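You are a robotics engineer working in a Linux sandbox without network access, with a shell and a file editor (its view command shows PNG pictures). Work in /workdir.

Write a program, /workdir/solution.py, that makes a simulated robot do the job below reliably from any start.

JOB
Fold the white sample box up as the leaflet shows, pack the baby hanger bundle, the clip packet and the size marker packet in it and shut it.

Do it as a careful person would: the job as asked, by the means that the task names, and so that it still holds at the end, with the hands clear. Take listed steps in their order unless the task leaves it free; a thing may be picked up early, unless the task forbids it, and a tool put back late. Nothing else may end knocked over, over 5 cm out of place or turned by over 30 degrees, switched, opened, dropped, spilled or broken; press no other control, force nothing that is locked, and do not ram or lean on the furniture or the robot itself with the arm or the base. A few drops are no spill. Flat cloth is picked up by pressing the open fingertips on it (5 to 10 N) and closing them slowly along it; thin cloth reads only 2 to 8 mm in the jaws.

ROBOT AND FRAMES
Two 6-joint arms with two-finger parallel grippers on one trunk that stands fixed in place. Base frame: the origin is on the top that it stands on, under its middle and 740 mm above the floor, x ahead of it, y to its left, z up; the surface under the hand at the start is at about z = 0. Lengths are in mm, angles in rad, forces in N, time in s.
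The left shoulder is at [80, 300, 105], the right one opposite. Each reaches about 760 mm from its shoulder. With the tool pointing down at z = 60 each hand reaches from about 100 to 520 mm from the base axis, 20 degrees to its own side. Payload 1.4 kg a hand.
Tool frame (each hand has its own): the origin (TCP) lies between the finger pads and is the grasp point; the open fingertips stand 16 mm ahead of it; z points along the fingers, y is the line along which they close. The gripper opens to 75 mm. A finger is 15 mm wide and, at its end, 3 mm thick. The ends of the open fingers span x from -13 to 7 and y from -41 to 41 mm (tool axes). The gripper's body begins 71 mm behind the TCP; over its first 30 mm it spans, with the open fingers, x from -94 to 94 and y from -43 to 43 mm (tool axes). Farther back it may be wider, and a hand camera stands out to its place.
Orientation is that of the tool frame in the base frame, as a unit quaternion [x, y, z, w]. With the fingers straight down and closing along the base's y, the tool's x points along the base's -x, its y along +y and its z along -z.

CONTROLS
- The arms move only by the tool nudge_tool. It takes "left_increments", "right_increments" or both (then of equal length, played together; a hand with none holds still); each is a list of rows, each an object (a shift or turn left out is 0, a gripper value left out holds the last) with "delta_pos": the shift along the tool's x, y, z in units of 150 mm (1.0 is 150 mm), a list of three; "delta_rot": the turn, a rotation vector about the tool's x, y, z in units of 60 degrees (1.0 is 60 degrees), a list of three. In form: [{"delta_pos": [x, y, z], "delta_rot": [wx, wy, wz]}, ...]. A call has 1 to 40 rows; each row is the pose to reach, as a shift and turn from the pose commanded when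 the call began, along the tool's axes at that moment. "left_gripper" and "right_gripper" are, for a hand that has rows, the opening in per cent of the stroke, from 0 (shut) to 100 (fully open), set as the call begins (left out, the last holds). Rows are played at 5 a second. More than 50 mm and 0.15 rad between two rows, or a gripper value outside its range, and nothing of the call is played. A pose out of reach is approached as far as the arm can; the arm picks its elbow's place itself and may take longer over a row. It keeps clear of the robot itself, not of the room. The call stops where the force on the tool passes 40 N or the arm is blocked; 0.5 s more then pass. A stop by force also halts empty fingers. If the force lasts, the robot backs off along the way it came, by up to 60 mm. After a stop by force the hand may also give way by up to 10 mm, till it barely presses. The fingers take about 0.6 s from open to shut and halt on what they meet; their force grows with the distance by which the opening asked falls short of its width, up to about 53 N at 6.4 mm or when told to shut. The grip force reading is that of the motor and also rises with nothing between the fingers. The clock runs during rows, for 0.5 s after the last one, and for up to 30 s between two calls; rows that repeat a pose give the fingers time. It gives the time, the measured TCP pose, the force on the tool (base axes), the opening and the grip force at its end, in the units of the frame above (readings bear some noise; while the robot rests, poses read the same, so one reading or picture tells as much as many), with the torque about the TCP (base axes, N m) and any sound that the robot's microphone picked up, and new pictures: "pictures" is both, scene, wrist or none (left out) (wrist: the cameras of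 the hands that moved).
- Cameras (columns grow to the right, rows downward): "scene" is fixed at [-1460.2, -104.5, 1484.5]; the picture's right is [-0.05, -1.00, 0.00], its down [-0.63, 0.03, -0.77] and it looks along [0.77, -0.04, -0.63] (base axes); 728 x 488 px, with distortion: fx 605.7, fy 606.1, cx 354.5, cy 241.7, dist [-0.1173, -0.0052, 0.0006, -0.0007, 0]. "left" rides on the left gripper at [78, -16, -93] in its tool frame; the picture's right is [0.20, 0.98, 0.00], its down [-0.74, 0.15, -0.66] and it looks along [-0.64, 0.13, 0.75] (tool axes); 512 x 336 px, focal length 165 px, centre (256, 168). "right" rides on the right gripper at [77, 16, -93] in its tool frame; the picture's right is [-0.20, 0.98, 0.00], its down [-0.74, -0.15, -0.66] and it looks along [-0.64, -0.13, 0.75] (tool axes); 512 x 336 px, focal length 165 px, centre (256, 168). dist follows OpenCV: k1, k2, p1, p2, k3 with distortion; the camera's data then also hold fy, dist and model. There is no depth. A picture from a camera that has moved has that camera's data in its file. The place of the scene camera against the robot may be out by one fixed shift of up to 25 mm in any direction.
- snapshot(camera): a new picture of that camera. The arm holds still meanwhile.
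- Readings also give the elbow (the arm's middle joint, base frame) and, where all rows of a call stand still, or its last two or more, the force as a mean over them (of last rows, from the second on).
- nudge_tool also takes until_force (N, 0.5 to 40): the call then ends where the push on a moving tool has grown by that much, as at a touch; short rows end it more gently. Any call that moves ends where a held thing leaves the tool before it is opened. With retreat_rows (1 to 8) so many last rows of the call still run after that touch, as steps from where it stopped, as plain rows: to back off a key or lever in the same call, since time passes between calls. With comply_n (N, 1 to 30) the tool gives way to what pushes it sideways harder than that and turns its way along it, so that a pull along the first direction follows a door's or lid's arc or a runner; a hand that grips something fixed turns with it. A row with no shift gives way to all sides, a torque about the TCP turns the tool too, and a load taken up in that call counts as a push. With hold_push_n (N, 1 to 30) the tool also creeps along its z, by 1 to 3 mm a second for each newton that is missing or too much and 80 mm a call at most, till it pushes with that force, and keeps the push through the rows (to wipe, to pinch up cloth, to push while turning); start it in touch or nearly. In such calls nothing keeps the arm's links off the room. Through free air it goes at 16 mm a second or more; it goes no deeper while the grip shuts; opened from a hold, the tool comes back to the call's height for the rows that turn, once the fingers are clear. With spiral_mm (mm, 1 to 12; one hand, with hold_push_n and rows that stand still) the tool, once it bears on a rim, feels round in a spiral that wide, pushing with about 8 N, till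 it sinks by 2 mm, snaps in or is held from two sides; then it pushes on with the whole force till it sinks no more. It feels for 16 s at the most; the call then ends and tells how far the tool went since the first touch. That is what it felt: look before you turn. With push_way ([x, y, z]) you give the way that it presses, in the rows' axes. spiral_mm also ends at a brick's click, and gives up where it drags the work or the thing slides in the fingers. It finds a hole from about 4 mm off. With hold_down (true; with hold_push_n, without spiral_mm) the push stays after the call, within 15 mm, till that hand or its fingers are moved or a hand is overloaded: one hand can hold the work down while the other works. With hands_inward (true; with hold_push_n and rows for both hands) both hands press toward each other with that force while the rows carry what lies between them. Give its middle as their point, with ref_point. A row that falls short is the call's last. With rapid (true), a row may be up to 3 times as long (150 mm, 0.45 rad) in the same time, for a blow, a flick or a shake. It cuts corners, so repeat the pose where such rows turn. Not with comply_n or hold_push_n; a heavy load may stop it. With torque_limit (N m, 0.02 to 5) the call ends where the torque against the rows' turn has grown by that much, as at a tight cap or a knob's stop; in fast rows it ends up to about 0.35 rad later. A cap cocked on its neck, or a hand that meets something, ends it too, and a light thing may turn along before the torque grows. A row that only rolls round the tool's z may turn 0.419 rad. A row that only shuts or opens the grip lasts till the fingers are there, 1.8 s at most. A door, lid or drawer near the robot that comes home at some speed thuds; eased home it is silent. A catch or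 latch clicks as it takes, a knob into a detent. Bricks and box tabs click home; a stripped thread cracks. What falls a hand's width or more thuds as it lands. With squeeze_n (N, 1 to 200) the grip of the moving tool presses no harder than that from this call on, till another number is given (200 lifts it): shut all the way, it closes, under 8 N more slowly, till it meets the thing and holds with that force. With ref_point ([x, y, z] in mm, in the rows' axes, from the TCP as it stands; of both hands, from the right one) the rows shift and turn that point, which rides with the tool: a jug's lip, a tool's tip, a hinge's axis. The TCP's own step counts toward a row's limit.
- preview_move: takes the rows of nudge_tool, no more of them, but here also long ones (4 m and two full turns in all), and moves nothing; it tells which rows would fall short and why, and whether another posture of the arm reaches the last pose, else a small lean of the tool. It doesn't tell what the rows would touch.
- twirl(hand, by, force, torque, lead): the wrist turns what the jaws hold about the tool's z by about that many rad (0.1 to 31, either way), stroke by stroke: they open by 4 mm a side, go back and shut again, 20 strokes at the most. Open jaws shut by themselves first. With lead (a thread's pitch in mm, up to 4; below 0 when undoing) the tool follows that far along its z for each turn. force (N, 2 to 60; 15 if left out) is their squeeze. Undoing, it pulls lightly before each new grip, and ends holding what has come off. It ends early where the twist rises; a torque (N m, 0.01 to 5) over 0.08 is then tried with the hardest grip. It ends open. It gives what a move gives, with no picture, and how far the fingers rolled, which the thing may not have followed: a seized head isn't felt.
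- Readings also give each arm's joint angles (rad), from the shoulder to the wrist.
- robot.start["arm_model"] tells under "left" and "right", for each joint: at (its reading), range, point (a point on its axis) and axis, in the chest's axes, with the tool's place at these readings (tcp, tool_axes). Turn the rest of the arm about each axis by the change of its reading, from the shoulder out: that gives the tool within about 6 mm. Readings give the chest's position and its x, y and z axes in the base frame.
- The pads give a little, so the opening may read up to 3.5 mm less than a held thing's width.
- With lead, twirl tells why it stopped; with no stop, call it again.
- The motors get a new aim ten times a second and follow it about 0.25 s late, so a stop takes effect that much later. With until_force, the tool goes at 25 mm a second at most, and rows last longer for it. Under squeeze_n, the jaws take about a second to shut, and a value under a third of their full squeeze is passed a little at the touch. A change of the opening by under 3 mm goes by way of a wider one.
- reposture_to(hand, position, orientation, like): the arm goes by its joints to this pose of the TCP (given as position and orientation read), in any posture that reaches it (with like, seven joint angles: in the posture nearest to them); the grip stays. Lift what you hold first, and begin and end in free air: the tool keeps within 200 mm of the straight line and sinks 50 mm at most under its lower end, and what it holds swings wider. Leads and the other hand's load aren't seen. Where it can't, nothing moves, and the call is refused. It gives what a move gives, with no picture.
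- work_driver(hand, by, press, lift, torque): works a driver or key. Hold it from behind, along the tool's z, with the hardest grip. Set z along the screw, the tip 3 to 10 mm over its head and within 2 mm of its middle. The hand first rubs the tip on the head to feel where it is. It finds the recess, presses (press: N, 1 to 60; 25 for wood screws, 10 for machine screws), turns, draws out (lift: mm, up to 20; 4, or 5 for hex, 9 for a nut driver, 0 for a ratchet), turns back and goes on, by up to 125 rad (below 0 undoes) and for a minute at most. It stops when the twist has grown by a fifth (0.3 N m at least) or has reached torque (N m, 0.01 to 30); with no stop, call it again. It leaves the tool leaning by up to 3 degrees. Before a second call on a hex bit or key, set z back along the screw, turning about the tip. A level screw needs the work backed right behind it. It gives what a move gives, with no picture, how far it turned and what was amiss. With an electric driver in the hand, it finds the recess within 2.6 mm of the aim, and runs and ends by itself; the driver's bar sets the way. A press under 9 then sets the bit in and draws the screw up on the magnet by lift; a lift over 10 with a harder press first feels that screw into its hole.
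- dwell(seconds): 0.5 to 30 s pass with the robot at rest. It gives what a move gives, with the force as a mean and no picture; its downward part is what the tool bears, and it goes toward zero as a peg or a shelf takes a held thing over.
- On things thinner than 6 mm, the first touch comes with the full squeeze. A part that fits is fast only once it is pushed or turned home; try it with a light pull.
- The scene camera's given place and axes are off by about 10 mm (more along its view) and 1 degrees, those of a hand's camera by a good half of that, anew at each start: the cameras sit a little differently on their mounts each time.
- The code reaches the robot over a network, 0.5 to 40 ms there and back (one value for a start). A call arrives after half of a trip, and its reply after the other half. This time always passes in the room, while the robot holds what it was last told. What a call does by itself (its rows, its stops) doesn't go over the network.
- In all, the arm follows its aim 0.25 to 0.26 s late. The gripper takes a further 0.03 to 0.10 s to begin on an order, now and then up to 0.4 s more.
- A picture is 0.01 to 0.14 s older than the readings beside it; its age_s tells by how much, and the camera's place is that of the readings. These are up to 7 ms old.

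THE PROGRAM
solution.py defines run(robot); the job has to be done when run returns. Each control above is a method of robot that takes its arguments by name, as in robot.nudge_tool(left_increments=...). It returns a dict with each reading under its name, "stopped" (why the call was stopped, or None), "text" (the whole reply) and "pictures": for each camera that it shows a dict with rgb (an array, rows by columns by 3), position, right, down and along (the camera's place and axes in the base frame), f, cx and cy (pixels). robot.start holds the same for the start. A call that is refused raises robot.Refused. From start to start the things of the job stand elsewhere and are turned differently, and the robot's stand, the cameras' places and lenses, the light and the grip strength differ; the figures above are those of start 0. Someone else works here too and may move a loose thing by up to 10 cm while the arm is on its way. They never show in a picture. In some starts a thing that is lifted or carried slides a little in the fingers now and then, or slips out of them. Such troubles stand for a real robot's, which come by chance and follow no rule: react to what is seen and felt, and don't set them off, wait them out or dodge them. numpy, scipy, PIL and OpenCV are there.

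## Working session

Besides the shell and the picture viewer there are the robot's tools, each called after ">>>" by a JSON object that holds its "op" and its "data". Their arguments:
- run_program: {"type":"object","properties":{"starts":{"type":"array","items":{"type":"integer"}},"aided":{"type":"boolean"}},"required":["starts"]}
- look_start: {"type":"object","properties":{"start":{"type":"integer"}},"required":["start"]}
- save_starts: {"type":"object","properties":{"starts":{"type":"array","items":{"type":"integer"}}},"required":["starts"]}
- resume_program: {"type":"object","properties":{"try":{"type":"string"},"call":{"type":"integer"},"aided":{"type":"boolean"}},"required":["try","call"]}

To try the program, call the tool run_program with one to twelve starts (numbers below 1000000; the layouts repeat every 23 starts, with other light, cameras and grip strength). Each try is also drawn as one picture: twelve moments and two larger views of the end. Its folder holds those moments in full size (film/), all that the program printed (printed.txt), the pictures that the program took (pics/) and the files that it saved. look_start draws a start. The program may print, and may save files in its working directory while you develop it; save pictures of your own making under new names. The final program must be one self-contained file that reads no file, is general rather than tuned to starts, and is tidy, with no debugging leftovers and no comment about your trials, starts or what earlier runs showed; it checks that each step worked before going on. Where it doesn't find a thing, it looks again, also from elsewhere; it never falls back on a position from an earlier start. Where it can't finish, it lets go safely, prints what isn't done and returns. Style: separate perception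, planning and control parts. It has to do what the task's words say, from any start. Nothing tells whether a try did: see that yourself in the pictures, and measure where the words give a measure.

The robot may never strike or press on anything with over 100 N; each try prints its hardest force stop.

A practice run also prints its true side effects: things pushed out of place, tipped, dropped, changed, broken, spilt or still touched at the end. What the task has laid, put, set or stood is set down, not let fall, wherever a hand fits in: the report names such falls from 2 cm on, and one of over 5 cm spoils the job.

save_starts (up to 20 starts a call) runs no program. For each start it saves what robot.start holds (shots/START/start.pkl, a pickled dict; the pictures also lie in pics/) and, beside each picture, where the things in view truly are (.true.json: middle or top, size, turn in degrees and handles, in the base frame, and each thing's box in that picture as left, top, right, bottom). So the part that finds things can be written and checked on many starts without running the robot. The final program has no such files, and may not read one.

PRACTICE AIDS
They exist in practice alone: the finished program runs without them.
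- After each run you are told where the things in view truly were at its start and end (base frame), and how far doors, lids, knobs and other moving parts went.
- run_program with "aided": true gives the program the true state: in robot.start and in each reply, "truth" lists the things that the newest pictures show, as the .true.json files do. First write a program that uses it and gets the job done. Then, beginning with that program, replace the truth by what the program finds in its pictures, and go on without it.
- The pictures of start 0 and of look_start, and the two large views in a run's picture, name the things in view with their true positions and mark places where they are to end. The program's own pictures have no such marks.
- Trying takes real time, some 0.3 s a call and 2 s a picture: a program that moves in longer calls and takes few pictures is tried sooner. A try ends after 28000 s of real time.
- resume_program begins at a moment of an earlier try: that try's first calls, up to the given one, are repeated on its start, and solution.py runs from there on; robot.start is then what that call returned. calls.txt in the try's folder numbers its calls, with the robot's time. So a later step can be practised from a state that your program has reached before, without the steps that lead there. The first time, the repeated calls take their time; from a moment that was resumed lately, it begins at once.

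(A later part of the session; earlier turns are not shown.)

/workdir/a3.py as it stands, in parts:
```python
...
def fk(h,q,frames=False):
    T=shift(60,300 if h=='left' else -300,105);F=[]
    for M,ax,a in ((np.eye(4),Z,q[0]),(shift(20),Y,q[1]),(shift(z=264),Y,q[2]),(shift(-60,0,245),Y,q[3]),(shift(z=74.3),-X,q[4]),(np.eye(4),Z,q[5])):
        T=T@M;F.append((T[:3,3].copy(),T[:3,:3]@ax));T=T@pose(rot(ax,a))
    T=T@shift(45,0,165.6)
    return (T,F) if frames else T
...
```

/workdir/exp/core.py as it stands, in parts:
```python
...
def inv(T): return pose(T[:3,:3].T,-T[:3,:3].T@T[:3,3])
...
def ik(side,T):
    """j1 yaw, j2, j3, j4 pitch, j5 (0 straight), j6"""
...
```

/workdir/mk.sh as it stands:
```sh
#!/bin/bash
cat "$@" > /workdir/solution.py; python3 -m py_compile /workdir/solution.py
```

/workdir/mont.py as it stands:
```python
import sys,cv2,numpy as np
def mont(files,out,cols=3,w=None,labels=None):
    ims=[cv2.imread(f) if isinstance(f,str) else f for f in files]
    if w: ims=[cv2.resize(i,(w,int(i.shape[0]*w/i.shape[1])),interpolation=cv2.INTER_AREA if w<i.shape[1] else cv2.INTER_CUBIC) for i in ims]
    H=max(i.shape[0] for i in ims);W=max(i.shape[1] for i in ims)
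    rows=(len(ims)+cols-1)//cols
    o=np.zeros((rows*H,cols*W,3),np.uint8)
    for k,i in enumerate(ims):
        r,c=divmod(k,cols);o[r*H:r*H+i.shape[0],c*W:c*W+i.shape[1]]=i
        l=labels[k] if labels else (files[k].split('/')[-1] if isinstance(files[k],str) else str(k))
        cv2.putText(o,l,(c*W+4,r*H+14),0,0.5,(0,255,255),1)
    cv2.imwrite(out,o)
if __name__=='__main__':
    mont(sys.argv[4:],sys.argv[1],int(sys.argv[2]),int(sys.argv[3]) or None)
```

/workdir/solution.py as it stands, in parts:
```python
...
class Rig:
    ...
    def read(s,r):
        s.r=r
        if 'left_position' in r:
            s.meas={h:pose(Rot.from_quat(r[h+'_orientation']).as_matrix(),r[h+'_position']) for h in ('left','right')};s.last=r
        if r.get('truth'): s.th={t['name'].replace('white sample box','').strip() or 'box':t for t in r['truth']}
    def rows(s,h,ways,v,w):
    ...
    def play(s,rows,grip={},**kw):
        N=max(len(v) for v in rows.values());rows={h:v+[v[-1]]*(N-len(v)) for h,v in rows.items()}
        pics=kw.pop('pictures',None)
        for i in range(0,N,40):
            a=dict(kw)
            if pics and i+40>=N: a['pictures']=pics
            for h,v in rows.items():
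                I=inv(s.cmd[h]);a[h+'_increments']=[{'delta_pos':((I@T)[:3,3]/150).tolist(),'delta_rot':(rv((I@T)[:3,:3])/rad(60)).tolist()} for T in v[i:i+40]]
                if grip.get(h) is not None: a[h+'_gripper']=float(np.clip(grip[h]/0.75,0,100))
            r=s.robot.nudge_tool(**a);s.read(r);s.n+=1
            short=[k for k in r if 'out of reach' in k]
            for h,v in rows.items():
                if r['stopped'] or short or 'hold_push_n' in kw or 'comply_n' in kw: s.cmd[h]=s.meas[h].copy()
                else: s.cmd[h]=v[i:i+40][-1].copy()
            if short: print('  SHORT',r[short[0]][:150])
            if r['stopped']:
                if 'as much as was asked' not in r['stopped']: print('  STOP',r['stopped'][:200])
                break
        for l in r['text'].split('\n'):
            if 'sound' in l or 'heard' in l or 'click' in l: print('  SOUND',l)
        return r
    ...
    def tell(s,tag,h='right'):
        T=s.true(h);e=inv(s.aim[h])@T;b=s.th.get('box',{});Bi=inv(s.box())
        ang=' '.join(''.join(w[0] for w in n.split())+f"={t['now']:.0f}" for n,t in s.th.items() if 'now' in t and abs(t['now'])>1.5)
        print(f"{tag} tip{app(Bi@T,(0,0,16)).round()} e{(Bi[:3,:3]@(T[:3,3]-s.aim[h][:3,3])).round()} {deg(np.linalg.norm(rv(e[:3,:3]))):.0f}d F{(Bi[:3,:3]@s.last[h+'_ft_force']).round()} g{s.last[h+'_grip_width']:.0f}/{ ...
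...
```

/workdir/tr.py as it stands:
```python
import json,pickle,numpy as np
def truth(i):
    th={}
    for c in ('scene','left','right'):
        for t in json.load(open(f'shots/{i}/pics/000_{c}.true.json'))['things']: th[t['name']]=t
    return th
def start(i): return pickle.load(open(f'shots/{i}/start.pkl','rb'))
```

View /workdir/v/a.png

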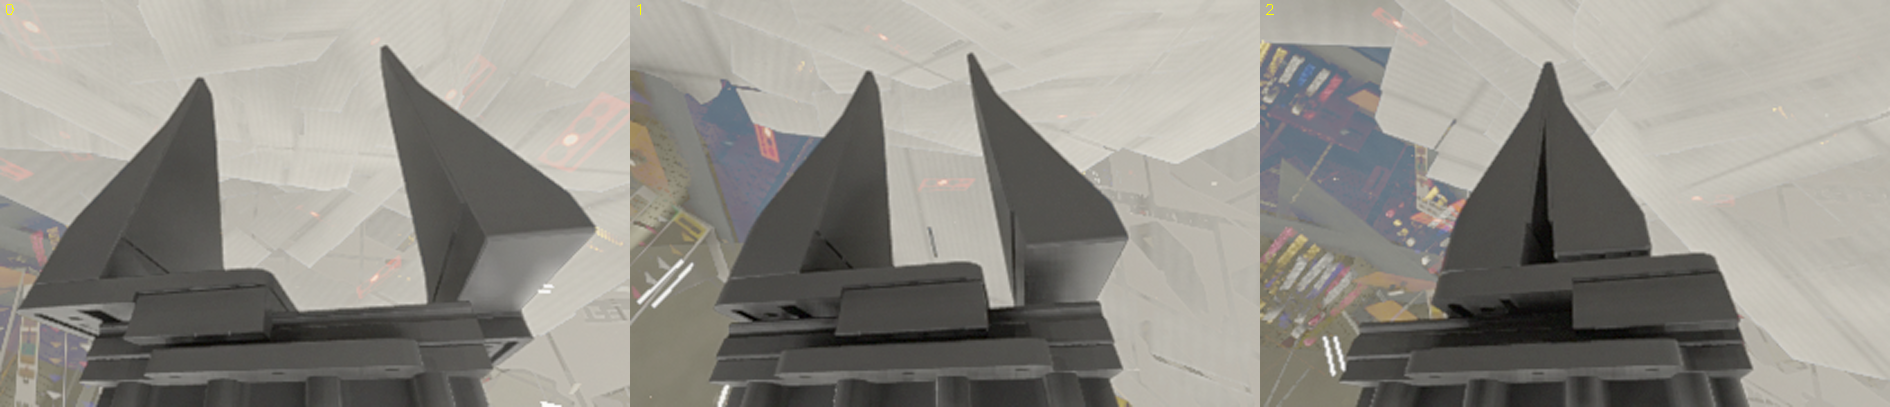

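View /workdir/runs/013_start12/film.png

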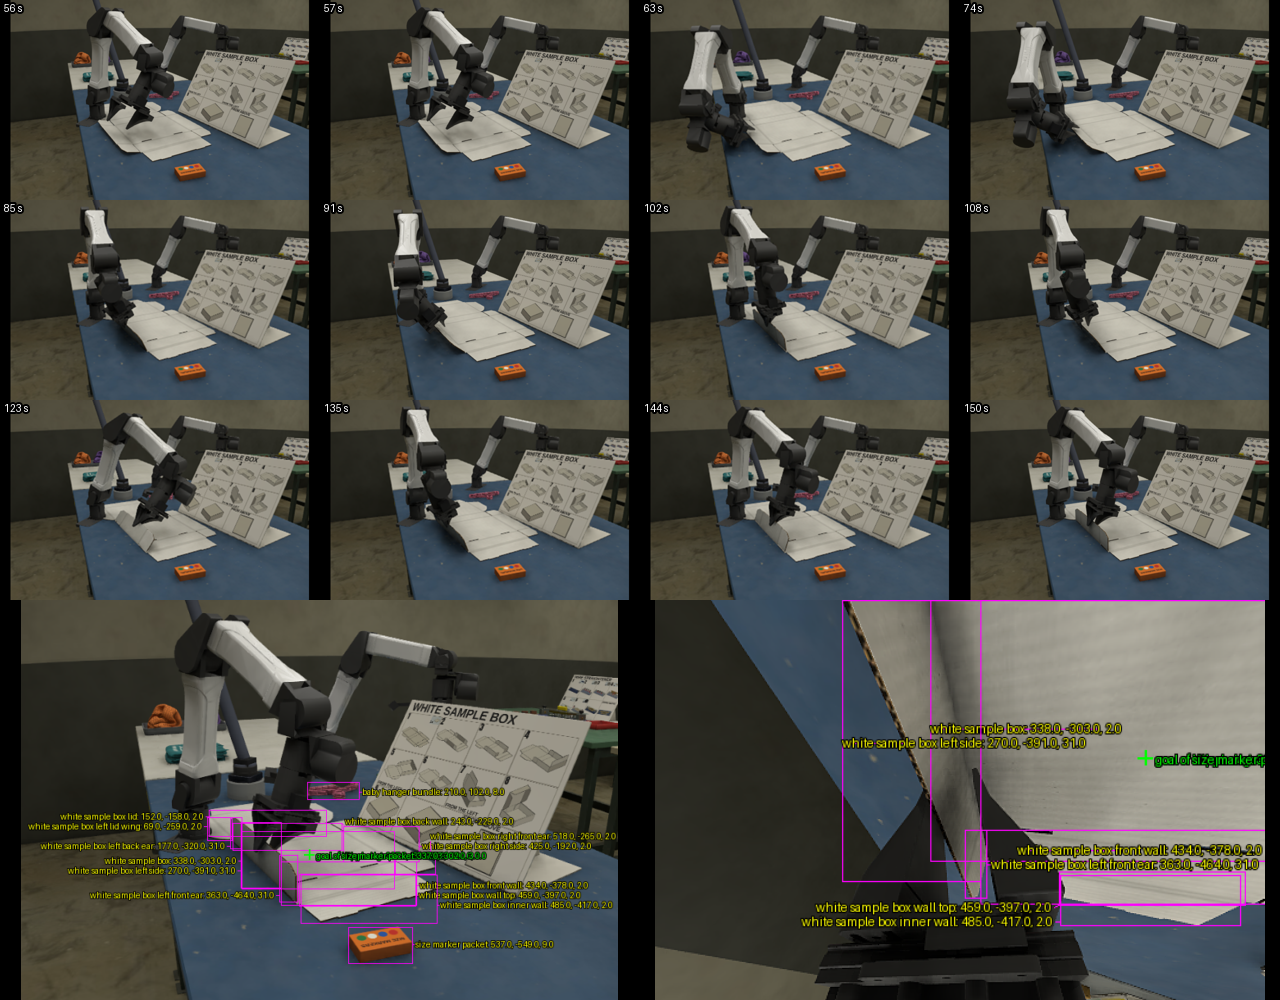

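```bash
cd /workdir; python3 - <<'E'
from tr import *
import cv2
from mont import mont
ims=[]
for i in (9,3,1,4):
    p=start(i)['pictures']['scene']['rgb'][...,::-1]
    ims.append(p.copy())
mont(ims,'v/a.png',2,None)
E
```

```text
(no output)
```

View /workdir/v/a.png

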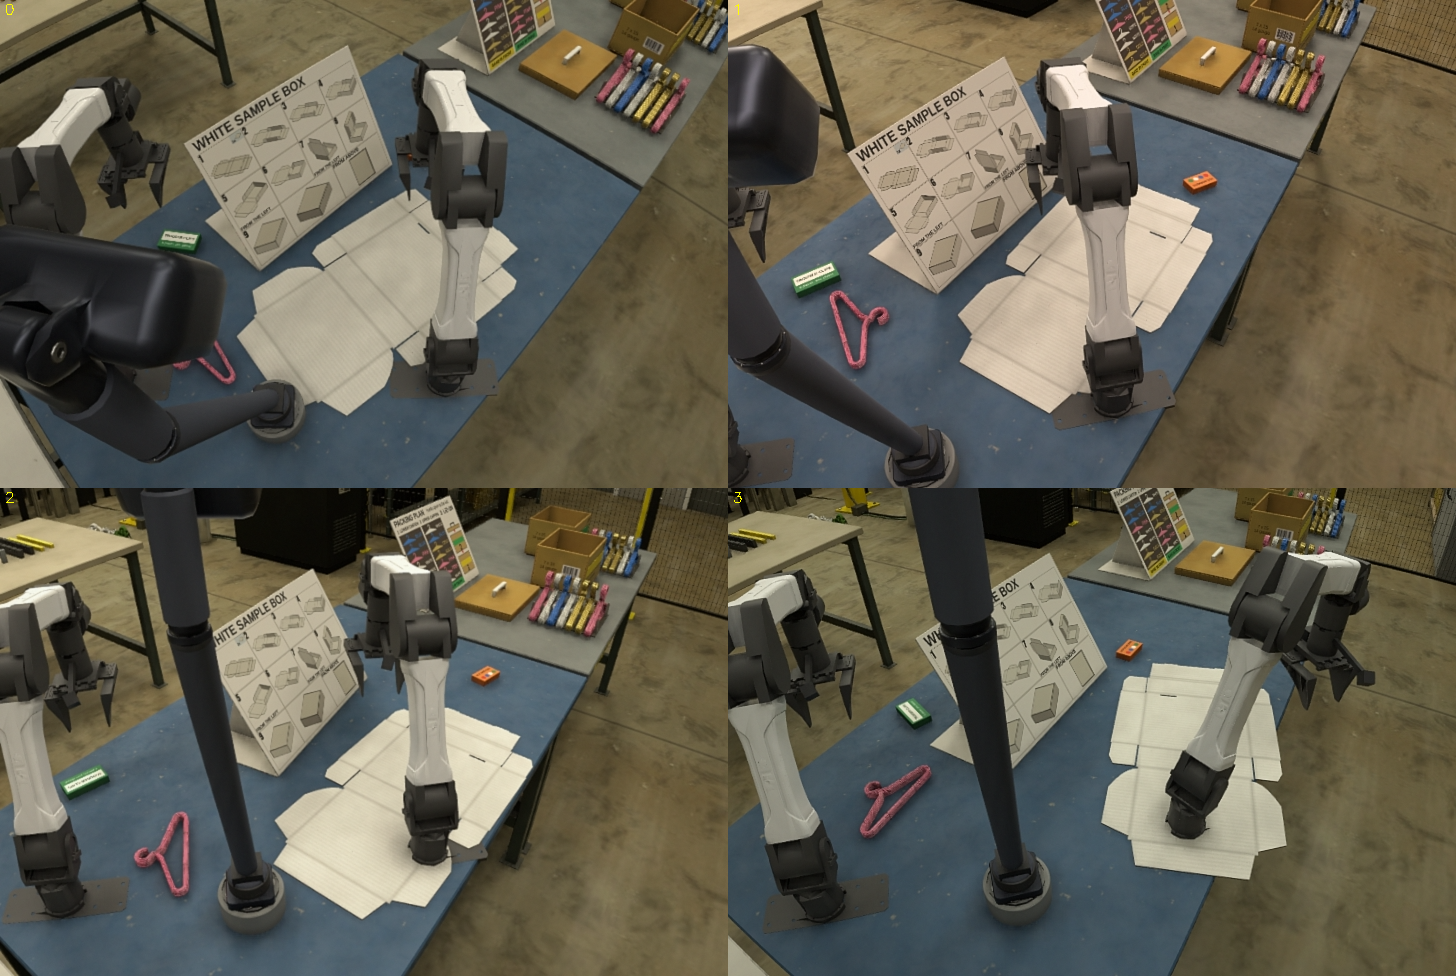

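```bash
cd /workdir; cat exp/e2.py; cat a5.py a6.py; python3 - <<'E'
import pickle,sys
from a3 import *
np.set_printoptions(precision=2)
for run in ('012_start12','012_start13'):
    L=pickle.load(open(f'runs/{run}/log.pkl','rb'))
    E=[];TAU=[]
    for e in L:
        if 'cmd' not in e: continue
        q=ik('right',e['meas']['right']);qc=ik('right',e['cmd'])
        T,F=fk('right',q,True);f=np.array(e['last']['right_ft_force']);m=np.array(e['last']['right_moment'])
        TAU.append([a@(np.cross((T[:3,3]-p)/1e3,f)+m) for p,a in F]);E.append(qc-q)
    E=np.array(E);TAU=np.array(TAU);print(run,len(E))
    for j in range(6):
        A=np.c_[E[:,j],np.ones(len(E))];s=np.linalg.lstsq(A,TAU[:,j],rcond=None)[0];print(j,s,'res',np.std(A@s-TAU[:,j]).round(3),'tau sd',TAU[:,j].std().round(3),'e sd',deg(E[:,j].std()).round(2))
E
```

```text
def facing(h,p,yaw=0,out=0,side=0):
    a=np.arctan2(p[1]-(300 if h=='left' else -300),p[0]-60)
    return pose(rot(Z,a)@rot(Y,-rad(out))@rot(X,rad(side))@rot(Z,rad(yaw))@DOWN,p)
def run(robot):
    g=Rig(robot);h='right';B=g.box();rs=np.random.RandomState(1);k=0
    L=g.th.get('leaflet')
    while k<26:
        p=app(B,(rs.uniform(-140,60),rs.uniform(-120,60),rs.uniform(55,140)))
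        T=facing(h,p,rs.uniform(-105,105),rs.uniform(-10,35),rs.uniform(-40,30))
        if min(margin(h,between(g.cmd[h],T,t)) for t in np.linspace(.1,1,10))<0.03 or np.hypot(*(app(T,(-45,0,-165))[:2]-(60,-300)))<170 or app(inv(B),app(T,(-45,0,-165)))[0]>130: continue
        k+=1;g.go(h,T,hold=3,pictures='wrist',grip=[75,75,40,0][k%4]);g.keep('survey');g.log[-1]['cmd']=T
    g.keep()
from a3 import *
np.set_printoptions(precision=2)
A=[];Tq=[]
for run in ('012_start12','012_start13'):
    L=pickle.load(open(f'runs/{run}/log.pkl','rb'))[:25]
    for b in L:
        qc=ik('right',b['cmd']);q=ik('right',b['meas']['right']);T,F=fk('right',q,True)
        f=np.array(b['last']['right_ft_force']);m=np.array(b['last']['right_moment'])
        Tq.append([(np.cross((T[:3,3]-p)/1e3,f)+m)@a for p,a in F]);A.append(qc-q)
A=np.array(A);Tq=np.array(Tq)
for j in range(6): print(j,np.polyfit(A[:,j],Tq[:,j],1),np.corrcoef(A[:,j],Tq[:,j])[0,1].round(2),np.abs(Tq[:,j]).mean().round(2))
from a3 import *
D=pickle.load(open('v/012_start12.pkl','rb'));M=D[len(D)//2]['M']@d6(np.array([-0.5,0.4,0.2,1.8,4.2,4.1]))
def tri(obs,s):
    def res(P): return np.concatenate([pr(M,np.array([P+(0,s*w/2,0)]))[0][0]-(np.array(u)+.5)/1.8+.5-(90,110) for w,u in obs])
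    r=least_squares(res,np.array([0,0,-10.]));print(r.x,r.fun)
tri([(75,(385,46)),(40,(341,54)),(0,(289,63))],1)
tri([(75,(487,235)),(40,(398,238)),(0,(294,253))],1)
tri([(75,(595,230)),(40,(498,237)),(0,(390,250))],1)
tri([(75,(572,193)),(40,(482,202)),(0,(383,213))],1)
tri([(75,(415,88)),(40,(364,96)),(0,(305,105))],1)
tri([(75,(200,78)),(40,(239,72)),(0,(287,63))],-1)
tri([(75,(20,305)),(40,(87,304)),(0,(173,305))],-1)
tri([(75,(75,218)),(40,(132,213)),(0,(200,207))],-1)
012_start12 26
0 [-32.31   0.06] res 0.312 tau sd 0.395 e sd 0.43
1 [16.23 -0.03] res 0.349 tau sd 0.431 e sd 0.89
2 [-78.24  -0.14] res 0.415 tau sd 1.413 e sd 0.99
3 [25.25 -0.08] res 0.816 tau sd 0.891 e sd 0.81
4 [-2.43 -0.02] res 0.172 tau sd 0.175 e sd 0.79
5 [-2.28  0.01] res 0.126 tau sd 0.129 e sd 0.75
012_start13 26
0 [-26.29  -0.06] res 0.354 tau sd 0.388 e sd 0.34
1 [26.33  0.07] res 0.164 tau sd 0.445 e sd 0.9
2 [-81.93  -0.2 ] res 0.39 tau sd 1.427 e sd 0.96
3 [41.02  0.15] res 0.667 tau sd 0.88 e sd 0.8
4 [-2.13 -0.01] res 0.113 tau sd 0.116 e sd 0.77
5 [-1.27  0.02] res 0.123 tau sd 0.125 e sd 0.82
```

```bash
cd /workdir; python3 - <<'E'
import pickle,sys
from a3 import *
np.set_printoptions(precision=2)
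for run in ('012_start12','012_start13','012_start35'):
    L=pickle.load(open(f'runs/{run}/log.pkl','rb'))[:25]
    Js=[];E=[];W=[]
    for e in L:
        q=ik('right',e['meas']['right']);qc=ik('right',e['cmd'])
        T,F=fk('right',q,True);W.append(np.r_[e['last']['right_ft_force'],e['last']['right_moment']])
        Js.append(np.array([np.r_[np.cross(a,(T[:3,3]-p)/1e3),a] for p,a in F]).T);E.append(qc-q)
    W=np.array(W);print(run,'W sd',W.std(0))
    for name,fn in (('inv',lambda J:np.linalg.inv(J.T)),('pos',lambda J:np.r_[np.linalg.pinv(J[:3].T),np.linalg.pinv(J[3:].T)]),('damp.05',lambda J:np.linalg.solve(J@J.T+.0025*np.eye(6),J)),('damp.1',lambda J:np.linalg.solve(J@J.T+.01*np.eye(6),J))):
        A=np.array([-fn(J)*e for J,e in zip(Js,E)])
        for nm,sl in (('F',slice(0,3)),('M',slice(3,6))):
            a=A[:,sl].reshape(-1,6);a=np.c_[a,np.tile(np.eye(3),(len(L),1))];b=W[:,sl].ravel();s=np.linalg.lstsq(a,b,rcond=None)[0];print(' ',name,nm,s,'res',np.std(a@s-b).round(3))
E
```

```text
012_start12 W sd [3.86 1.67 1.79 0.06 0.05 0.06]
  inv F [27.32 32.11 31.75 -1.61  7.43  3.74  0.57  0.05  0.13] res 0.776
  inv M [ 0.29  0.91 -0.57  2.86  4.3   2.83  0.   -0.   -0.  ] res 0.03
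  pos F [ 44.78  28.38 124.39   5.2   16.25  10.21   0.42   0.12  -0.08] res 0.988
  pos M [-1.99  3.23  2.71  9.72  4.28  7.91  0.   -0.   -0.01] res 0.023
  damp.05 F [30.72 34.02 35.88 -1.44  7.13  4.48  0.54  0.07  0.1 ] res 0.778
  damp.05 M [ 0.19  0.94 -0.62  3.11  4.34  3.06  0.   -0.   -0.  ] res 0.03
  damp.1 F [40.28 39.34 48.08 -0.77  6.75  6.46  0.47  0.12  0.03] res 0.788
  damp.1 M [-0.13  1.   -0.79  3.75  4.44  3.65  0.   -0.   -0.  ] res 0.028
012_start13 W sd [3.53 2.32 1.73 0.06 0.07 0.05]
  inv F [23.09 31.31 29.24  3.44  3.7   3.14  0.4  -0.51  0.24] res 0.759
  inv M [ 0.55  2.16 -1.28  2.62  4.47  2.01  0.   -0.   -0.  ] res 0.033
  pos F [ 31.35  13.44 130.71   1.05   9.35 -14.22   0.42  -0.59   0.19] res 0.971
  pos M [ 1.03  6.25  6.34 12.17  4.87  6.46 -0.   -0.01 -0.  ] res 0.025
  damp.05 F [25.14 33.11 33.89  4.45  4.14  3.59  0.38 -0.49  0.2 ] res 0.762
  damp.05 M [ 0.94  2.23 -1.46  2.94  4.51  2.2   0.   -0.   -0.  ] res 0.033
  damp.1 F [31.18 38.1  47.47  7.2   4.3   5.    0.33 -0.46  0.11] res 0.781
  damp.1 M [ 1.79  2.35 -2.02  3.76  4.61  2.7   0.   -0.   -0.  ] res 0.032
012_start35 W sd [4.01 2.13 1.99 0.06 0.06 0.05]
  inv F [20.7  35.76 34.44  2.49 15.75  1.67  0.47  0.11  0.22] res 0.721
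  inv M [ 0.05  0.06  0.12  3.16  4.17  1.98 -0.    0.01 -0.01] res 0.03
  pos F [ 38.35  22.47 131.55  -3.22  14.53 -16.12   0.28   0.22   0.01] res 1.106
  pos M [ 2.44 -0.72 -1.   10.98  4.46  5.87 -0.01  0.01 -0.01] res 0.024
  damp.05 F [23.48 37.75 39.01  2.97 15.67  2.08  0.43  0.14  0.19] res 0.732
  damp.05 M [ 0.32  0.03  0.18  3.44  4.19  2.14 -0.    0.01 -0.01] res 0.03
  damp.1 F [31.63 43.32 52.57  4.37 15.64  3.19  0.36  0.18  0.11] res 0.761
  damp.1 M [ 1.18 -0.09  0.48  4.19  4.22  2.57 -0.    0.01 -0.01] res 0.029
```

```bash
cd /workdir
cat > src/a_geometry.py <<'E'
"""Fold the white sample box, pack three things in it and shut it.

Parts: geometry (poses, arm and box models), perception, planning, control and the job.
Lengths are in mm. Angles are in degrees, except for joint angles, which are in radians.
"""
import itertools

import cv2
import numpy as np
from scipy import ndimage
from scipy.optimize import least_squares
from scipy.spatial import ConvexHull
from scipy.spatial.transform import Rotation

# ======================================================================================
# Geometry: poses
# ======================================================================================

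X, Y, Z = np.eye(3)


class Failure(Exception):
    """A step could not be done."""


def sind(angle):
    return np.sin(np.radians(angle))


def cosd(angle):
    return np.cos(np.radians(angle))


def wrap(angle):
    return (angle + 180.0) % 360.0 - 180.0


def unit(v):
    return np.asarray(v, float) / np.linalg.norm(v, axis=-1, keepdims=True)


def pose(rotation=np.eye(3), position=(0, 0, 0)):
    T = np.eye(4)
    T[:3, :3], T[:3, 3] = rotation, position
    return T


def shift(x=0.0, y=0.0, z=0.0):
    return pose(position=(x, y, z))


def turn(axis, angle, at=(0, 0, 0)):
    """The turn by an angle about an axis through a point."""
    R = cv2.Rodrigues(unit(axis) * np.radians(angle))[0]
    return pose(R, np.asarray(at, float) - R @ at)


def flat_pose(x, y, yaw):
    return shift(x, y) @ turn(Z, yaw)


def yaw_of(T):
    return np.degrees(np.arctan2(T[1, 0], T[0, 0]))


def inverse(T):
    return pose(T[:3, :3].T, -T[:3, :3].T @ T[:3, 3])


def apply(T, points):
    return np.asarray(points, float) @ T[:3, :3].T + T[:3, 3]


def rotation_vector(R):
    return Rotation.from_matrix(R).as_rotvec()


def between(A, B, share):
    step = cv2.Rodrigues(rotation_vector(A[:3, :3].T @ B[:3, :3]) * share)[0]
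    return pose(A[:3, :3] @ step, A[:3, 3] * (1 - share) + B[:3, 3] * share)


def gap(A, B):
    """Distance and angle between two poses."""
    cosine = (np.trace(A[:3, :3].T @ B[:3, :3]) - 1) / 2
    return np.linalg.norm(A[:3, 3] - B[:3, 3]), np.degrees(np.arccos(np.clip(cosine, -1, 1)))


# ======================================================================================
# Geometry: the arms
# ======================================================================================

HANDS = ('left', 'right')
ARM_BASE = {'left': np.array([60.0, 300.0, 105.0]), 'right': np.array([60.0, -300.0, 105.0])}
LINKS = np.array([[0, 0, 0], [20, 0, 0], [0, 0, 264], [-60, 0, 245], [0, 0, 74.3], [0, 0, 0]])
JOINT_AXES = np.array([Z, Y, Y, Y, -X, Z])
WRIST_TO_TCP = np.array([45.0, 0.0, 165.6])
JOINT_LOW = np.array([-2.58, -1.535, 0.45, -1.535, -1.535, -2.059])
JOINT_HIGH = np.array([2.58, 2.059, 3.054, 1.535, 1.535, 2.059])
STROKE = 75.0
FINGERTIP = np.array([-6.0, 0.0, 16.0])
DOWN = pose(np.diag([-1.0, 1.0, -1.0]))


def chain(hand, q):
    """The points and axes of the joints, and the pose of the tool."""
    R, p, points, axes = np.eye(3), ARM_BASE[hand], [], []
    for link, axis, angle in zip(LINKS, JOINT_AXES, q):
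        p = p + R @ link
        points.append(p)
        axes.append(R @ axis)
        R = R @ cv2.Rodrigues(axis * angle)[0]
    return np.array(points), np.array(axes), pose(R, p + R @ WRIST_TO_TCP)


def tool_pose(hand, q):
    return chain(hand, q)[2]


def joints_for(hand, poses):
    """Joint angles for a tool pose or an array of them; NaN where it is out of reach."""
    poses = np.asarray(poses)
    x_axis, z_axis = poses[..., :3, 0], poses[..., :3, 2]
    wrist = poses[..., :3, 3] - poses[..., :3, :3] @ WRIST_TO_TCP - ARM_BASE[hand]
    swing = np.arctan2(wrist[..., 1], wrist[..., 0])
    c, s = np.cos(swing), np.sin(swing)
    sideways = np.arcsin(np.clip(c * z_axis[..., 1] - s * z_axis[..., 0], -1, 1))
    pitch = np.arctan2(c * z_axis[..., 0] + s * z_axis[..., 1], z_axis[..., 2])
    pitch = (pitch + np.pi / 4) % (2 * np.pi) - np.pi / 4
    unrolled = np.stack([c * np.cos(pitch), s * np.cos(pitch), -np.sin(pitch)], -1)
    roll = np.arctan2((x_axis * np.cross(z_axis, unrolled)).sum(-1), (x_axis * unrolled).sum(-1))
    upper, fore, last = LINKS[2, 2], np.linalg.norm(LINKS[3]), LINKS[4, 2]
    out = np.hypot(wrist[..., 0], wrist[..., 1]) - LINKS[1, 0] - last * np.sin(pitch)
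    up = wrist[..., 2] - last * np.cos(pitch)
    cosine = (out ** 2 + up ** 2 - upper ** 2 - fore ** 2) / (2 * upper * fore)
    bend = np.where(np.abs(cosine) <= 1, np.arccos(np.clip(cosine, -1, 1)), np.nan)
    shoulder = np.arctan2(out, up) - np.arctan2(fore * np.sin(bend), upper + fore * np.cos(bend))
    elbow = bend + np.arctan2(-LINKS[3, 0], LINKS[3, 2])
    return np.stack([swing, shoulder, elbow, pitch - shoulder - elbow, sideways, roll], -1)


def joint_margin(q):
    """Degrees left to the nearest joint limit."""
    return np.nan_to_num(np.degrees(np.minimum(q - JOINT_LOW, JOINT_HIGH - q).min(-1)), nan=-90.0)


def joint_torques(hand, q, force, point):
    """The torques (N m) with which the joints exert a force at a point."""
    points, axes, _ = chain(hand, q)
    return (np.cross((point - points) / 1000.0, force) * axes).sum(1)


# ======================================================================================
# Geometry: the box
# ======================================================================================
# Box frame: origin under the middle of the floor, x to its right, y toward the lid.
# Crease frame of a panel: x along its crease, y into the panel, z out of its inner face.

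CARD = 3.0


class Panel:
    """A panel of the blank, given by its crease and its outline as the blank lies flat."""

    def __init__(self, parent, crease, outward, outline):
        outward = np.array([*outward, 0.0])
        self.parent = parent
        self.flat = pose(np.stack([np.cross(outward, Z), outward, Z], 1), (*crease, CARD / 2))
        corners = np.c_[np.array(outline, float), np.full(len(outline), CARD / 2)]
        self.outline = apply(inverse(self.flat), corners)
        self.length = self.outline[:, 1].max()


def symmetric(right_half):
    return right_half + [(-x, y) for x, y in reversed(right_half)]


def make_panels():
    panels = {
        'floor': Panel(None, (0, 0), (0, 1), symmetric([(111.5, -91.5), (111.5, 91.5)])),
        'front wall': Panel('floor', (0, -91.5), (0, -1), symmetric([(111.8, -91.5), (111.8, -149.7)])),
        'wall top': Panel('front wall', (0, -149.7), (0, -1), symmetric([(109.2, -149.7), (109.2, -156.5)])),
        'inner wall': Panel('wall top', (0, -156.5), (0, -1), symmetric([(109.2, -156.5), (106.3, -212.8)])),
        'back wall': Panel('floor', (0, 91.5), (0, 1), symmetric([(111.5, 91.5), (111.5, 149.6)])),
        'lid': Panel('back wall', (0, 149.6), (0, 1), symmetric([(107.3, 149.6), (107.3, 323.0)])),
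        'tuck': Panel('lid', (0, 323.0), (0, 1), symmetric([(102.5, 323.0), (90.8, 373.1)])),
    }
    side = [(111.5, -88.2), (169.9, -88.2), (169.9, 88.2), (111.5, 88.2)]
    ear = [(114.3, 88.2), (168.0, 88.2), (168.0, 128.3), (158.0, 148.4), (114.3, 148.4)]
    wing = [(107.1, 155.9), (121.2, 159.5), (135.8, 173.5), (157.4, 211.2), (157.4, 297.1), (107.1, 317.0)]
    for name, s in (('left', -1), ('right', 1)):
        panels[f'{name} side'] = Panel('floor', (s * 111.5, 0), (s, 0), [(s * x, y) for x, y in side])
        panels[f'{name} lid wing'] = Panel('lid', (s * 107.1, 254.0), (s, 0), [(s * x, y) for x, y in wing])
        for end, e in (('front', -1), ('back', 1)):
            panels[f'{name} {end} ear'] = Panel(f'{name} side', (s * 141.0, e * 88.2), (0, e),
                                                [(s * x, e * y) for x, y in ear])
    return panels


PANELS = make_panels()
CREASES = [name for name in PANELS if name != 'floor']
STEPS = {name: inverse(PANELS[p.parent].flat) @ p.flat for name, p in PANELS.items() if p.parent}


class Box:
    """Where the box lies and how far each crease is folded."""

    def __init__(self, place, angles=None):
        self.place = place
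        self.angles = {name: 0.0 for name in CREASES} | dict(angles or {})

    def folded(self, angles):
        return Box(self.place, self.angles | angles)

    def moved(self, place):
        return Box(place, self.angles)

    def crease(self, name):
        """The crease frame that a panel would have if it were not folded."""
        return self.panel(PANELS[name].parent) @ STEPS[name]

    def panel(self, name, angle=None):
        if name == 'floor':
            return self.place @ PANELS[name].flat
        return self.crease(name) @ turn(X, self.angles[name] if angle is None else angle)

    def panels(self):
        frames = {'floor': self.panel('floor')}
        for name in CREASES:
            frames[name] = frames[PANELS[name].parent] @ STEPS[name] @ turn(X, self.angles[name])
        return frames

E
cat > src/d_control.py <<'E'

# ======================================================================================
# Control
# ======================================================================================

FRICTION_BAND = np.radians([0.35, 0.9, 0.95, 0.85, 0.75, 0.75])
JOINT_STIFFNESS = np.array([80.0, 80.0, 80.0, 20.0, 20.0, 20.0])
ROW_SHIFT, ROW_TURN, ROWS_A_SECOND, ROWS_A_CALL = 45.0, 8.0, 5, 40


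class Arm:
    """One arm, commanded in true poses: joint offsets, friction and give are made up for."""

    def __init__(self, hand):
        self.hand = hand
        self.offsets = np.zeros(6)
        self.lead = np.zeros(6)
        self.give = np.zeros(6)
        self.read = self.goal = self.command = None
        self.opening = self.force = None

    def update(self, reply):
        hand = self.hand
        read = pose(Rotation.from_quat(reply[hand + '_orientation']).as_matrix(), reply[hand + '_position'])
        self.read = joints_for(hand, read)
        self.opening = reply[hand + '_grip_width']
        self.force = np.array(reply[hand + '_ft_force'])
        if self.command is None:
            self.restart()

    def restart(self):
        """Take the present pose as the commanded one."""
        self.goal, self.command = self.read.copy(), tool_pose(self.hand, self.read)
        self.lead, self.give = np.zeros(6), np.zeros(6)

    @property
    def joints(self):
        return self.read + self.offsets

    @property
    def tool(self):
        return tool_pose(self.hand, self.joints)

    @property
    def aim(self):
        return tool_pose(self.hand, self.goal + self.offsets)

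    def line(self, poses, speed=120.0, spin=35.0):
        """Joint angles, one set a row, along straight lines through the poses."""
        rows, last = [], self.aim
        for T in poses:
            distance, angle = gap(last, T)
            count = max(1, int(np.ceil(ROWS_A_SECOND * max(distance / speed, angle / spin) - 1e-6)))
            rows += [between(last, T, (k + 1) / count) for k in range(count)]
            last = T
        path = joints_for(self.hand, rows)
        if np.isnan(path).any():
            raise Failure(f'the {self.hand} hand cannot reach where it is needed')
        return list(path)

    def commands(self, path, push):
        """Commanded poses for a joint path; push is the force (and its tool point) at its end."""
        rows, give = [], self.give
        for k, q in enumerate(path):
            wanted = np.zeros(6)
            if push is not None:
                point = apply(tool_pose(self.hand, q), push[1])
                wanted = joint_torques(self.hand, q, push[0], point) / JOINT_STIFFNESS
            share = min(1.0, (k + 1) / min(3, len(path)))
            self.give = wanted * share + give * (1 - share)
            self.lead = np.clip(self.lead + 3 * (q - self.offsets - self.goal), -FRICTION_BAND, FRICTION_BAND)
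            self.goal = q - self.offsets
            T = tool_pose(self.hand, np.clip(self.goal + self.lead + self.give, JOINT_LOW, JOINT_HIGH))
            last = rows[-1] if rows else self.command
            distance, angle = gap(last, T)
            count = int(max(distance / ROW_SHIFT, angle / ROW_TURN)) + 1
            rows += [between(last, T, (i + 1) / count) for i in range(count)]
        return rows


class Rig:
    """Both arms and the cameras."""

    def __init__(self, robot):
        self.robot = robot
        self.arms = {hand: Arm(hand) for hand in HANDS}
        self.take(robot.start if 'left_position' in robot.start else robot.dwell(seconds=0.5))

    def take(self, reply):
        self.reply = reply
        for arm in self.arms.values():
            arm.update(reply)
        return reply

    def play(self, hand, path, opening=None, push=None, hold=0, pictures=None, **options):
        """Run one arm along a joint path. Gives the reason if it was stopped."""
        arm = self.arms[hand]
        rows = arm.commands(path, push)
        rows += rows[-1:] * hold
        if opening is not None:
            options[hand + '_gripper'] = float(np.clip(100 * opening / STROKE, 0, 100))
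        for first in range(0, len(rows), ROWS_A_CALL):
            part = rows[first:first + ROWS_A_CALL]
            steps = [inverse(arm.command) @ T for T in part]
            options[hand + '_increments'] = [
                {'delta_pos': (T[:3, 3] / 150).tolist(),
                 'delta_rot': (np.degrees(rotation_vector(T[:3, :3])) / 60).tolist()} for T in steps]
            if pictures and first + ROWS_A_CALL >= len(rows):
                options['pictures'] = pictures
            reply = self.take(self.robot.nudge_tool(**options))
            stopped = reply['stopped'] or next((reply[key] for key in reply if 'out of reach' in key), None)
            if stopped:
                arm.restart()
                return stopped
            arm.command = part[-1]
        return None

    def move(self, hand, poses, speed=120.0, spin=35.0, **options):
        poses = [poses] if isinstance(poses, np.ndarray) else poses
        return self.play(hand, self.arms[hand].line(poses, speed, spin), **options)

    def grip(self, hand, opening, hold=2, **options):
        arm = self.arms[hand]
        return self.play(hand, [arm.goal + arm.offsets], opening, hold=hold, **options)

E
cat > exp/dbg.py <<'E'
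import pickle
np.set_printoptions(suppress=True,precision=1,linewidth=200)
DQ={12:{'right':[-0.2,-1.4,2.2,-2.6,-0.9,2.9],'left':[0]*6}}
def I(v): return '['+' '.join(str(int(round(x))) for x in v)+']'
class Dbg(Rig):
    th={};log=[];n=0
    def take(s,r):
        if r.get('truth'): s.th={t['name'].replace('white sample box','').strip() or 'box':t for t in r['truth']}|({} if 0 else {k:v for k,v in s.th.items() if k not in [t['name'].replace('white sample box','').strip() or 'box' for t in r['truth']]})
        s.n+=1
        for l in r.get('text','').split('\n'):
            if 'sound' in l or 'heard' in l or 'click' in l: print('  SOUND',l[:150])
        if r.get('stopped'): print('  STOP',r['stopped'][:120])
        for k in r:
            if 'out of reach' in k: print('  SHORT',r[k][:120])
        return Rig.take(s,r)
    def calib(s,k=12):
        for h in HANDS: s.arms[h].offsets=np.radians(DQ[k][h])
    def snap(s,cam):
        r=s.robot.snapshot(camera=cam);s.n+=1
        if r.get('truth'): s.th=s.th|{t['name'].replace('white sample box','').strip() or 'box':t for t in r['truth']}
        return r['pictures'][cam]
    def box(s,**kw):
        b=s.th['box'];return Box(flat_pose(*b['centre'][:2],b['yaw']),{n:t['now'] for n,t in s.th.items() if 'now' in t}|kw)
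    def tell(s,tag,h='right',F=None):
        a=s.arms[h];T=a.tool;b=s.th['box'];Bi=inverse(s.box().place if F is None else F);R=Bi[:3,:3]
        ang=' '.join(''.join(w[0] for w in n.split())+f"={t['now']:.0f}" for n,t in s.th.items() if 'now' in t and abs(t['now']-s.__dict__.setdefault('shown',{}).get(n,0))>1.0)
        s.shown.update({n:t['now'] for n,t in s.th.items() if 'now' in t and abs(t['now']-s.shown.get(n,0))>1.0})
        bs=f"{I(b['centre'])}{b['yaw']:.0f}"+(f" t{b['tilt']}" if b['tilt'] else '')
        print(f"{s.n} {tag} tip{I(apply(Bi@T,FINGERTIP))} e{I(R@(T[:3,3]-a.aim[:3,3]))}{gap(T,a.aim)[1]:.0f}d F{I(R@a.force)} M{I(100*R@s.reply[h+'_moment'])} g{a.opening:.0f} {bs if bs!=s.__dict__.get('bs') else ''} {ang}");s.bs=bs
        s.log.append(dict(tag=tag,h=h,q=a.joints,qc=joints_for(h,a.command)+a.offsets,goal=a.goal+a.offsets,F=a.force,M=s.reply[h+'_moment'],th=s.th,g=a.opening));pickle.dump(s.log,open('log.pkl','wb'))
    def wait(s,t): s.take(s.robot.dwell(seconds=t))
E
cat > exp/x1.py <<'E'
def hand(frame,point,tilt,flip,lean=0,opening=0):
    """tool with the inner fingertip at a point of a crease frame, tilted inward"""
    return frame@shift(*point)@turn(X,tilt)@shift(y=opening/2)@turn(Y,lean)@turn(Z,180*flip)@DOWN@shift(*-FINGERTIP)
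def run(robot):
    g=Dbg(robot);g.calib();h='right';g.snap('scene');name='left side';A=g.arms[h]
    b=g.box();C=b.crease(name)
    flip=max((0,1),key=lambda f:joint_margin(joints_for(h,[hand(C,(0,-9,1.5),t,f,0,75) for t in (0,30,60)])).min())
    sg=-1 if flip==0 else 1
    tip=lambda w:FINGERTIP+(0,sg*w/2,0)
    T=hand(C,(0,-9,1.5),-3,flip,0,75)
    g.move(h,[shift(z=30)@T],opening=75,hold=1);g.tell('above')
    g.move(h,T,speed=30,hold=1);g.tell('touch')
    for f in (8,16,24): g.grip(h,75,push=(-Z*f,tip(75)));g.tell(f'press {f}')
    P=(-Z*24,tip(67))
    g.grip(h,0,push=P,squeeze_n=20,hold=5);g.tell('pinch');w=A.opening
    a=w-58.4
    for t in (10,20,30,40,50):
        th=t+np.degrees(np.arcsin(a*sind(t)/58.4));w=np.hypot(a+58.4*cosd(th),58.4*sind(th))
        g.move(h,hand(C,(0,-a,1.5),t,flip,0,w),spin=15,push=P);g.tell(f'roll {t}')
    g.move(h,hand(C,(0,-a,1.5),25,flip,0,w),spin=25,push=P);g.tell('unroll')
    g.grip(h,75,squeeze_n=200);g.tell('open')
    g.move(h,hand(C,(0,-5,12),0,flip,0,75));g.tell('vertical')
    b=g.box();C=b.crease(name);th=b.angles[name];ey,ez=58.4*cosd(th),58.4*sind(th)
    z0=3.0;depth=ez-z0;w0=depth/np.tan(np.radians(th))+8
    g.move(h,[hand(C,(0,ey+6-w0,16),0,flip,0,w0)],opening=w0,hold=2);g.move(h,hand(C,(0,ey+6-w0,z0+3),0,flip,0,w0),speed=40,hold=1);g.tell('astride')
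    for t in np.linspace(th,90,5)[1:]:
        w=depth/np.tan(np.radians(t))+3/sind(t)
        g.move(h,hand(C,(0,58.4*cosd(t)+1.5-w,58.4*sind(t)-depth),0,flip,0,w),opening=max(0,w-4) if t<89 else 0,speed=50);g.tell(f'flip {t:.0f}')
    g.snap('right')
    at=lambda t,r:hand(C@turn(X,t-90),(0,0,r),0,flip)
    g.grip(h,8);g.move(h,at(90,22),speed=40);g.tell('deeper');g.grip(h,0,hold=3);g.tell('shut')
    for t in (100,110): g.move(h,at(t,22),spin=20,hold=1);g.tell(f'at {t}')
    for t in (100,90,80,70,60): g.move(h,at(t,22),spin=20,hold=1);g.tell(f'at {t}')
    g.grip(h,30);g.tell('open');g.grip(h,0,hold=3)
    for t in (70,80,90,100,110): g.move(h,at(t,22),spin=20,hold=1);g.tell(f'at {t}')
    g.wait(30);g.tell('held')
    g.move(h,[at(t,22) for t in (90,65)],spin=20);g.grip(h,30);g.tell('open');g.grip(h,0,hold=3)
    g.move(h,[at(t,22) for t in (80,90)],spin=20,hold=1);g.tell('90')
    g.move(h,shift(z=25)@A.aim,speed=30,hold=2);g.tell('lift');g.move(h,shift(z=35)@A.aim,speed=30,hold=2);g.tell('lift');g.snap('scene')
    g.move(h,at(90,22),speed=40,hold=1);g.move(h,at(65,22));g.grip(h,30);g.tell('open')
E
./mk.sh src/a_geometry.py src/d_control.py exp/dbg.py exp/x1.py; python3 - <<'E'
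from solution import *
q=np.array([.2,.5,1.4,1.,.3,.7]);print(np.round(joints_for('right',tool_pose('right',q))-q,6).tolist())
b=Box(flat_pose(0,0,0),{n:90 for n in CREASES})
for n,F in b.panels().items(): P=apply(F,PANELS[n].outline);print(n,P.min(0),P.max(0))
E
```

```text
[-0.0, 0.0, 0.0, -0.0, 0.0, -0.0]
floor [-111.5  -91.5    1.5] [111.5  91.5   1.5]
front wall [-111.8  -91.5    1.5] [111.8 -91.5  59.7]
wall top [-109.2  -91.5   59.7] [109.2 -84.7  59.7]
inner wall [-109.2  -84.7    3.4] [109.2 -84.7  59.7]
back wall [-111.5   91.5    1.5] [111.5  91.5  59.6]
lid [-107.3  -81.9   59.6] [107.3  91.5  59.6]
tuck [-102.5  -81.9    9.5] [102.5 -81.9  59.6]
left side [-111.5  -88.2    1.5] [-111.5   88.2   59.9]
left lid wing [-107.1  -75.9    9.3] [-107.1   85.2   59.6]
left front ear [-111.5  -88.2    4.3] [-51.3 -88.2  58. ]
left back ear [-111.5   88.2    4.3] [-51.3  88.2  58. ]
right side [111.5 -88.2   1.5] [111.5  88.2  59.9]
right lid wing [107.1 -75.9   9.3] [107.1  85.2  59.6]
right front ear [ 51.3 -88.2   4.3] [111.5 -88.2  58. ]
right back ear [51.3 88.2  4.3] [111.5  88.2  58. ]
```

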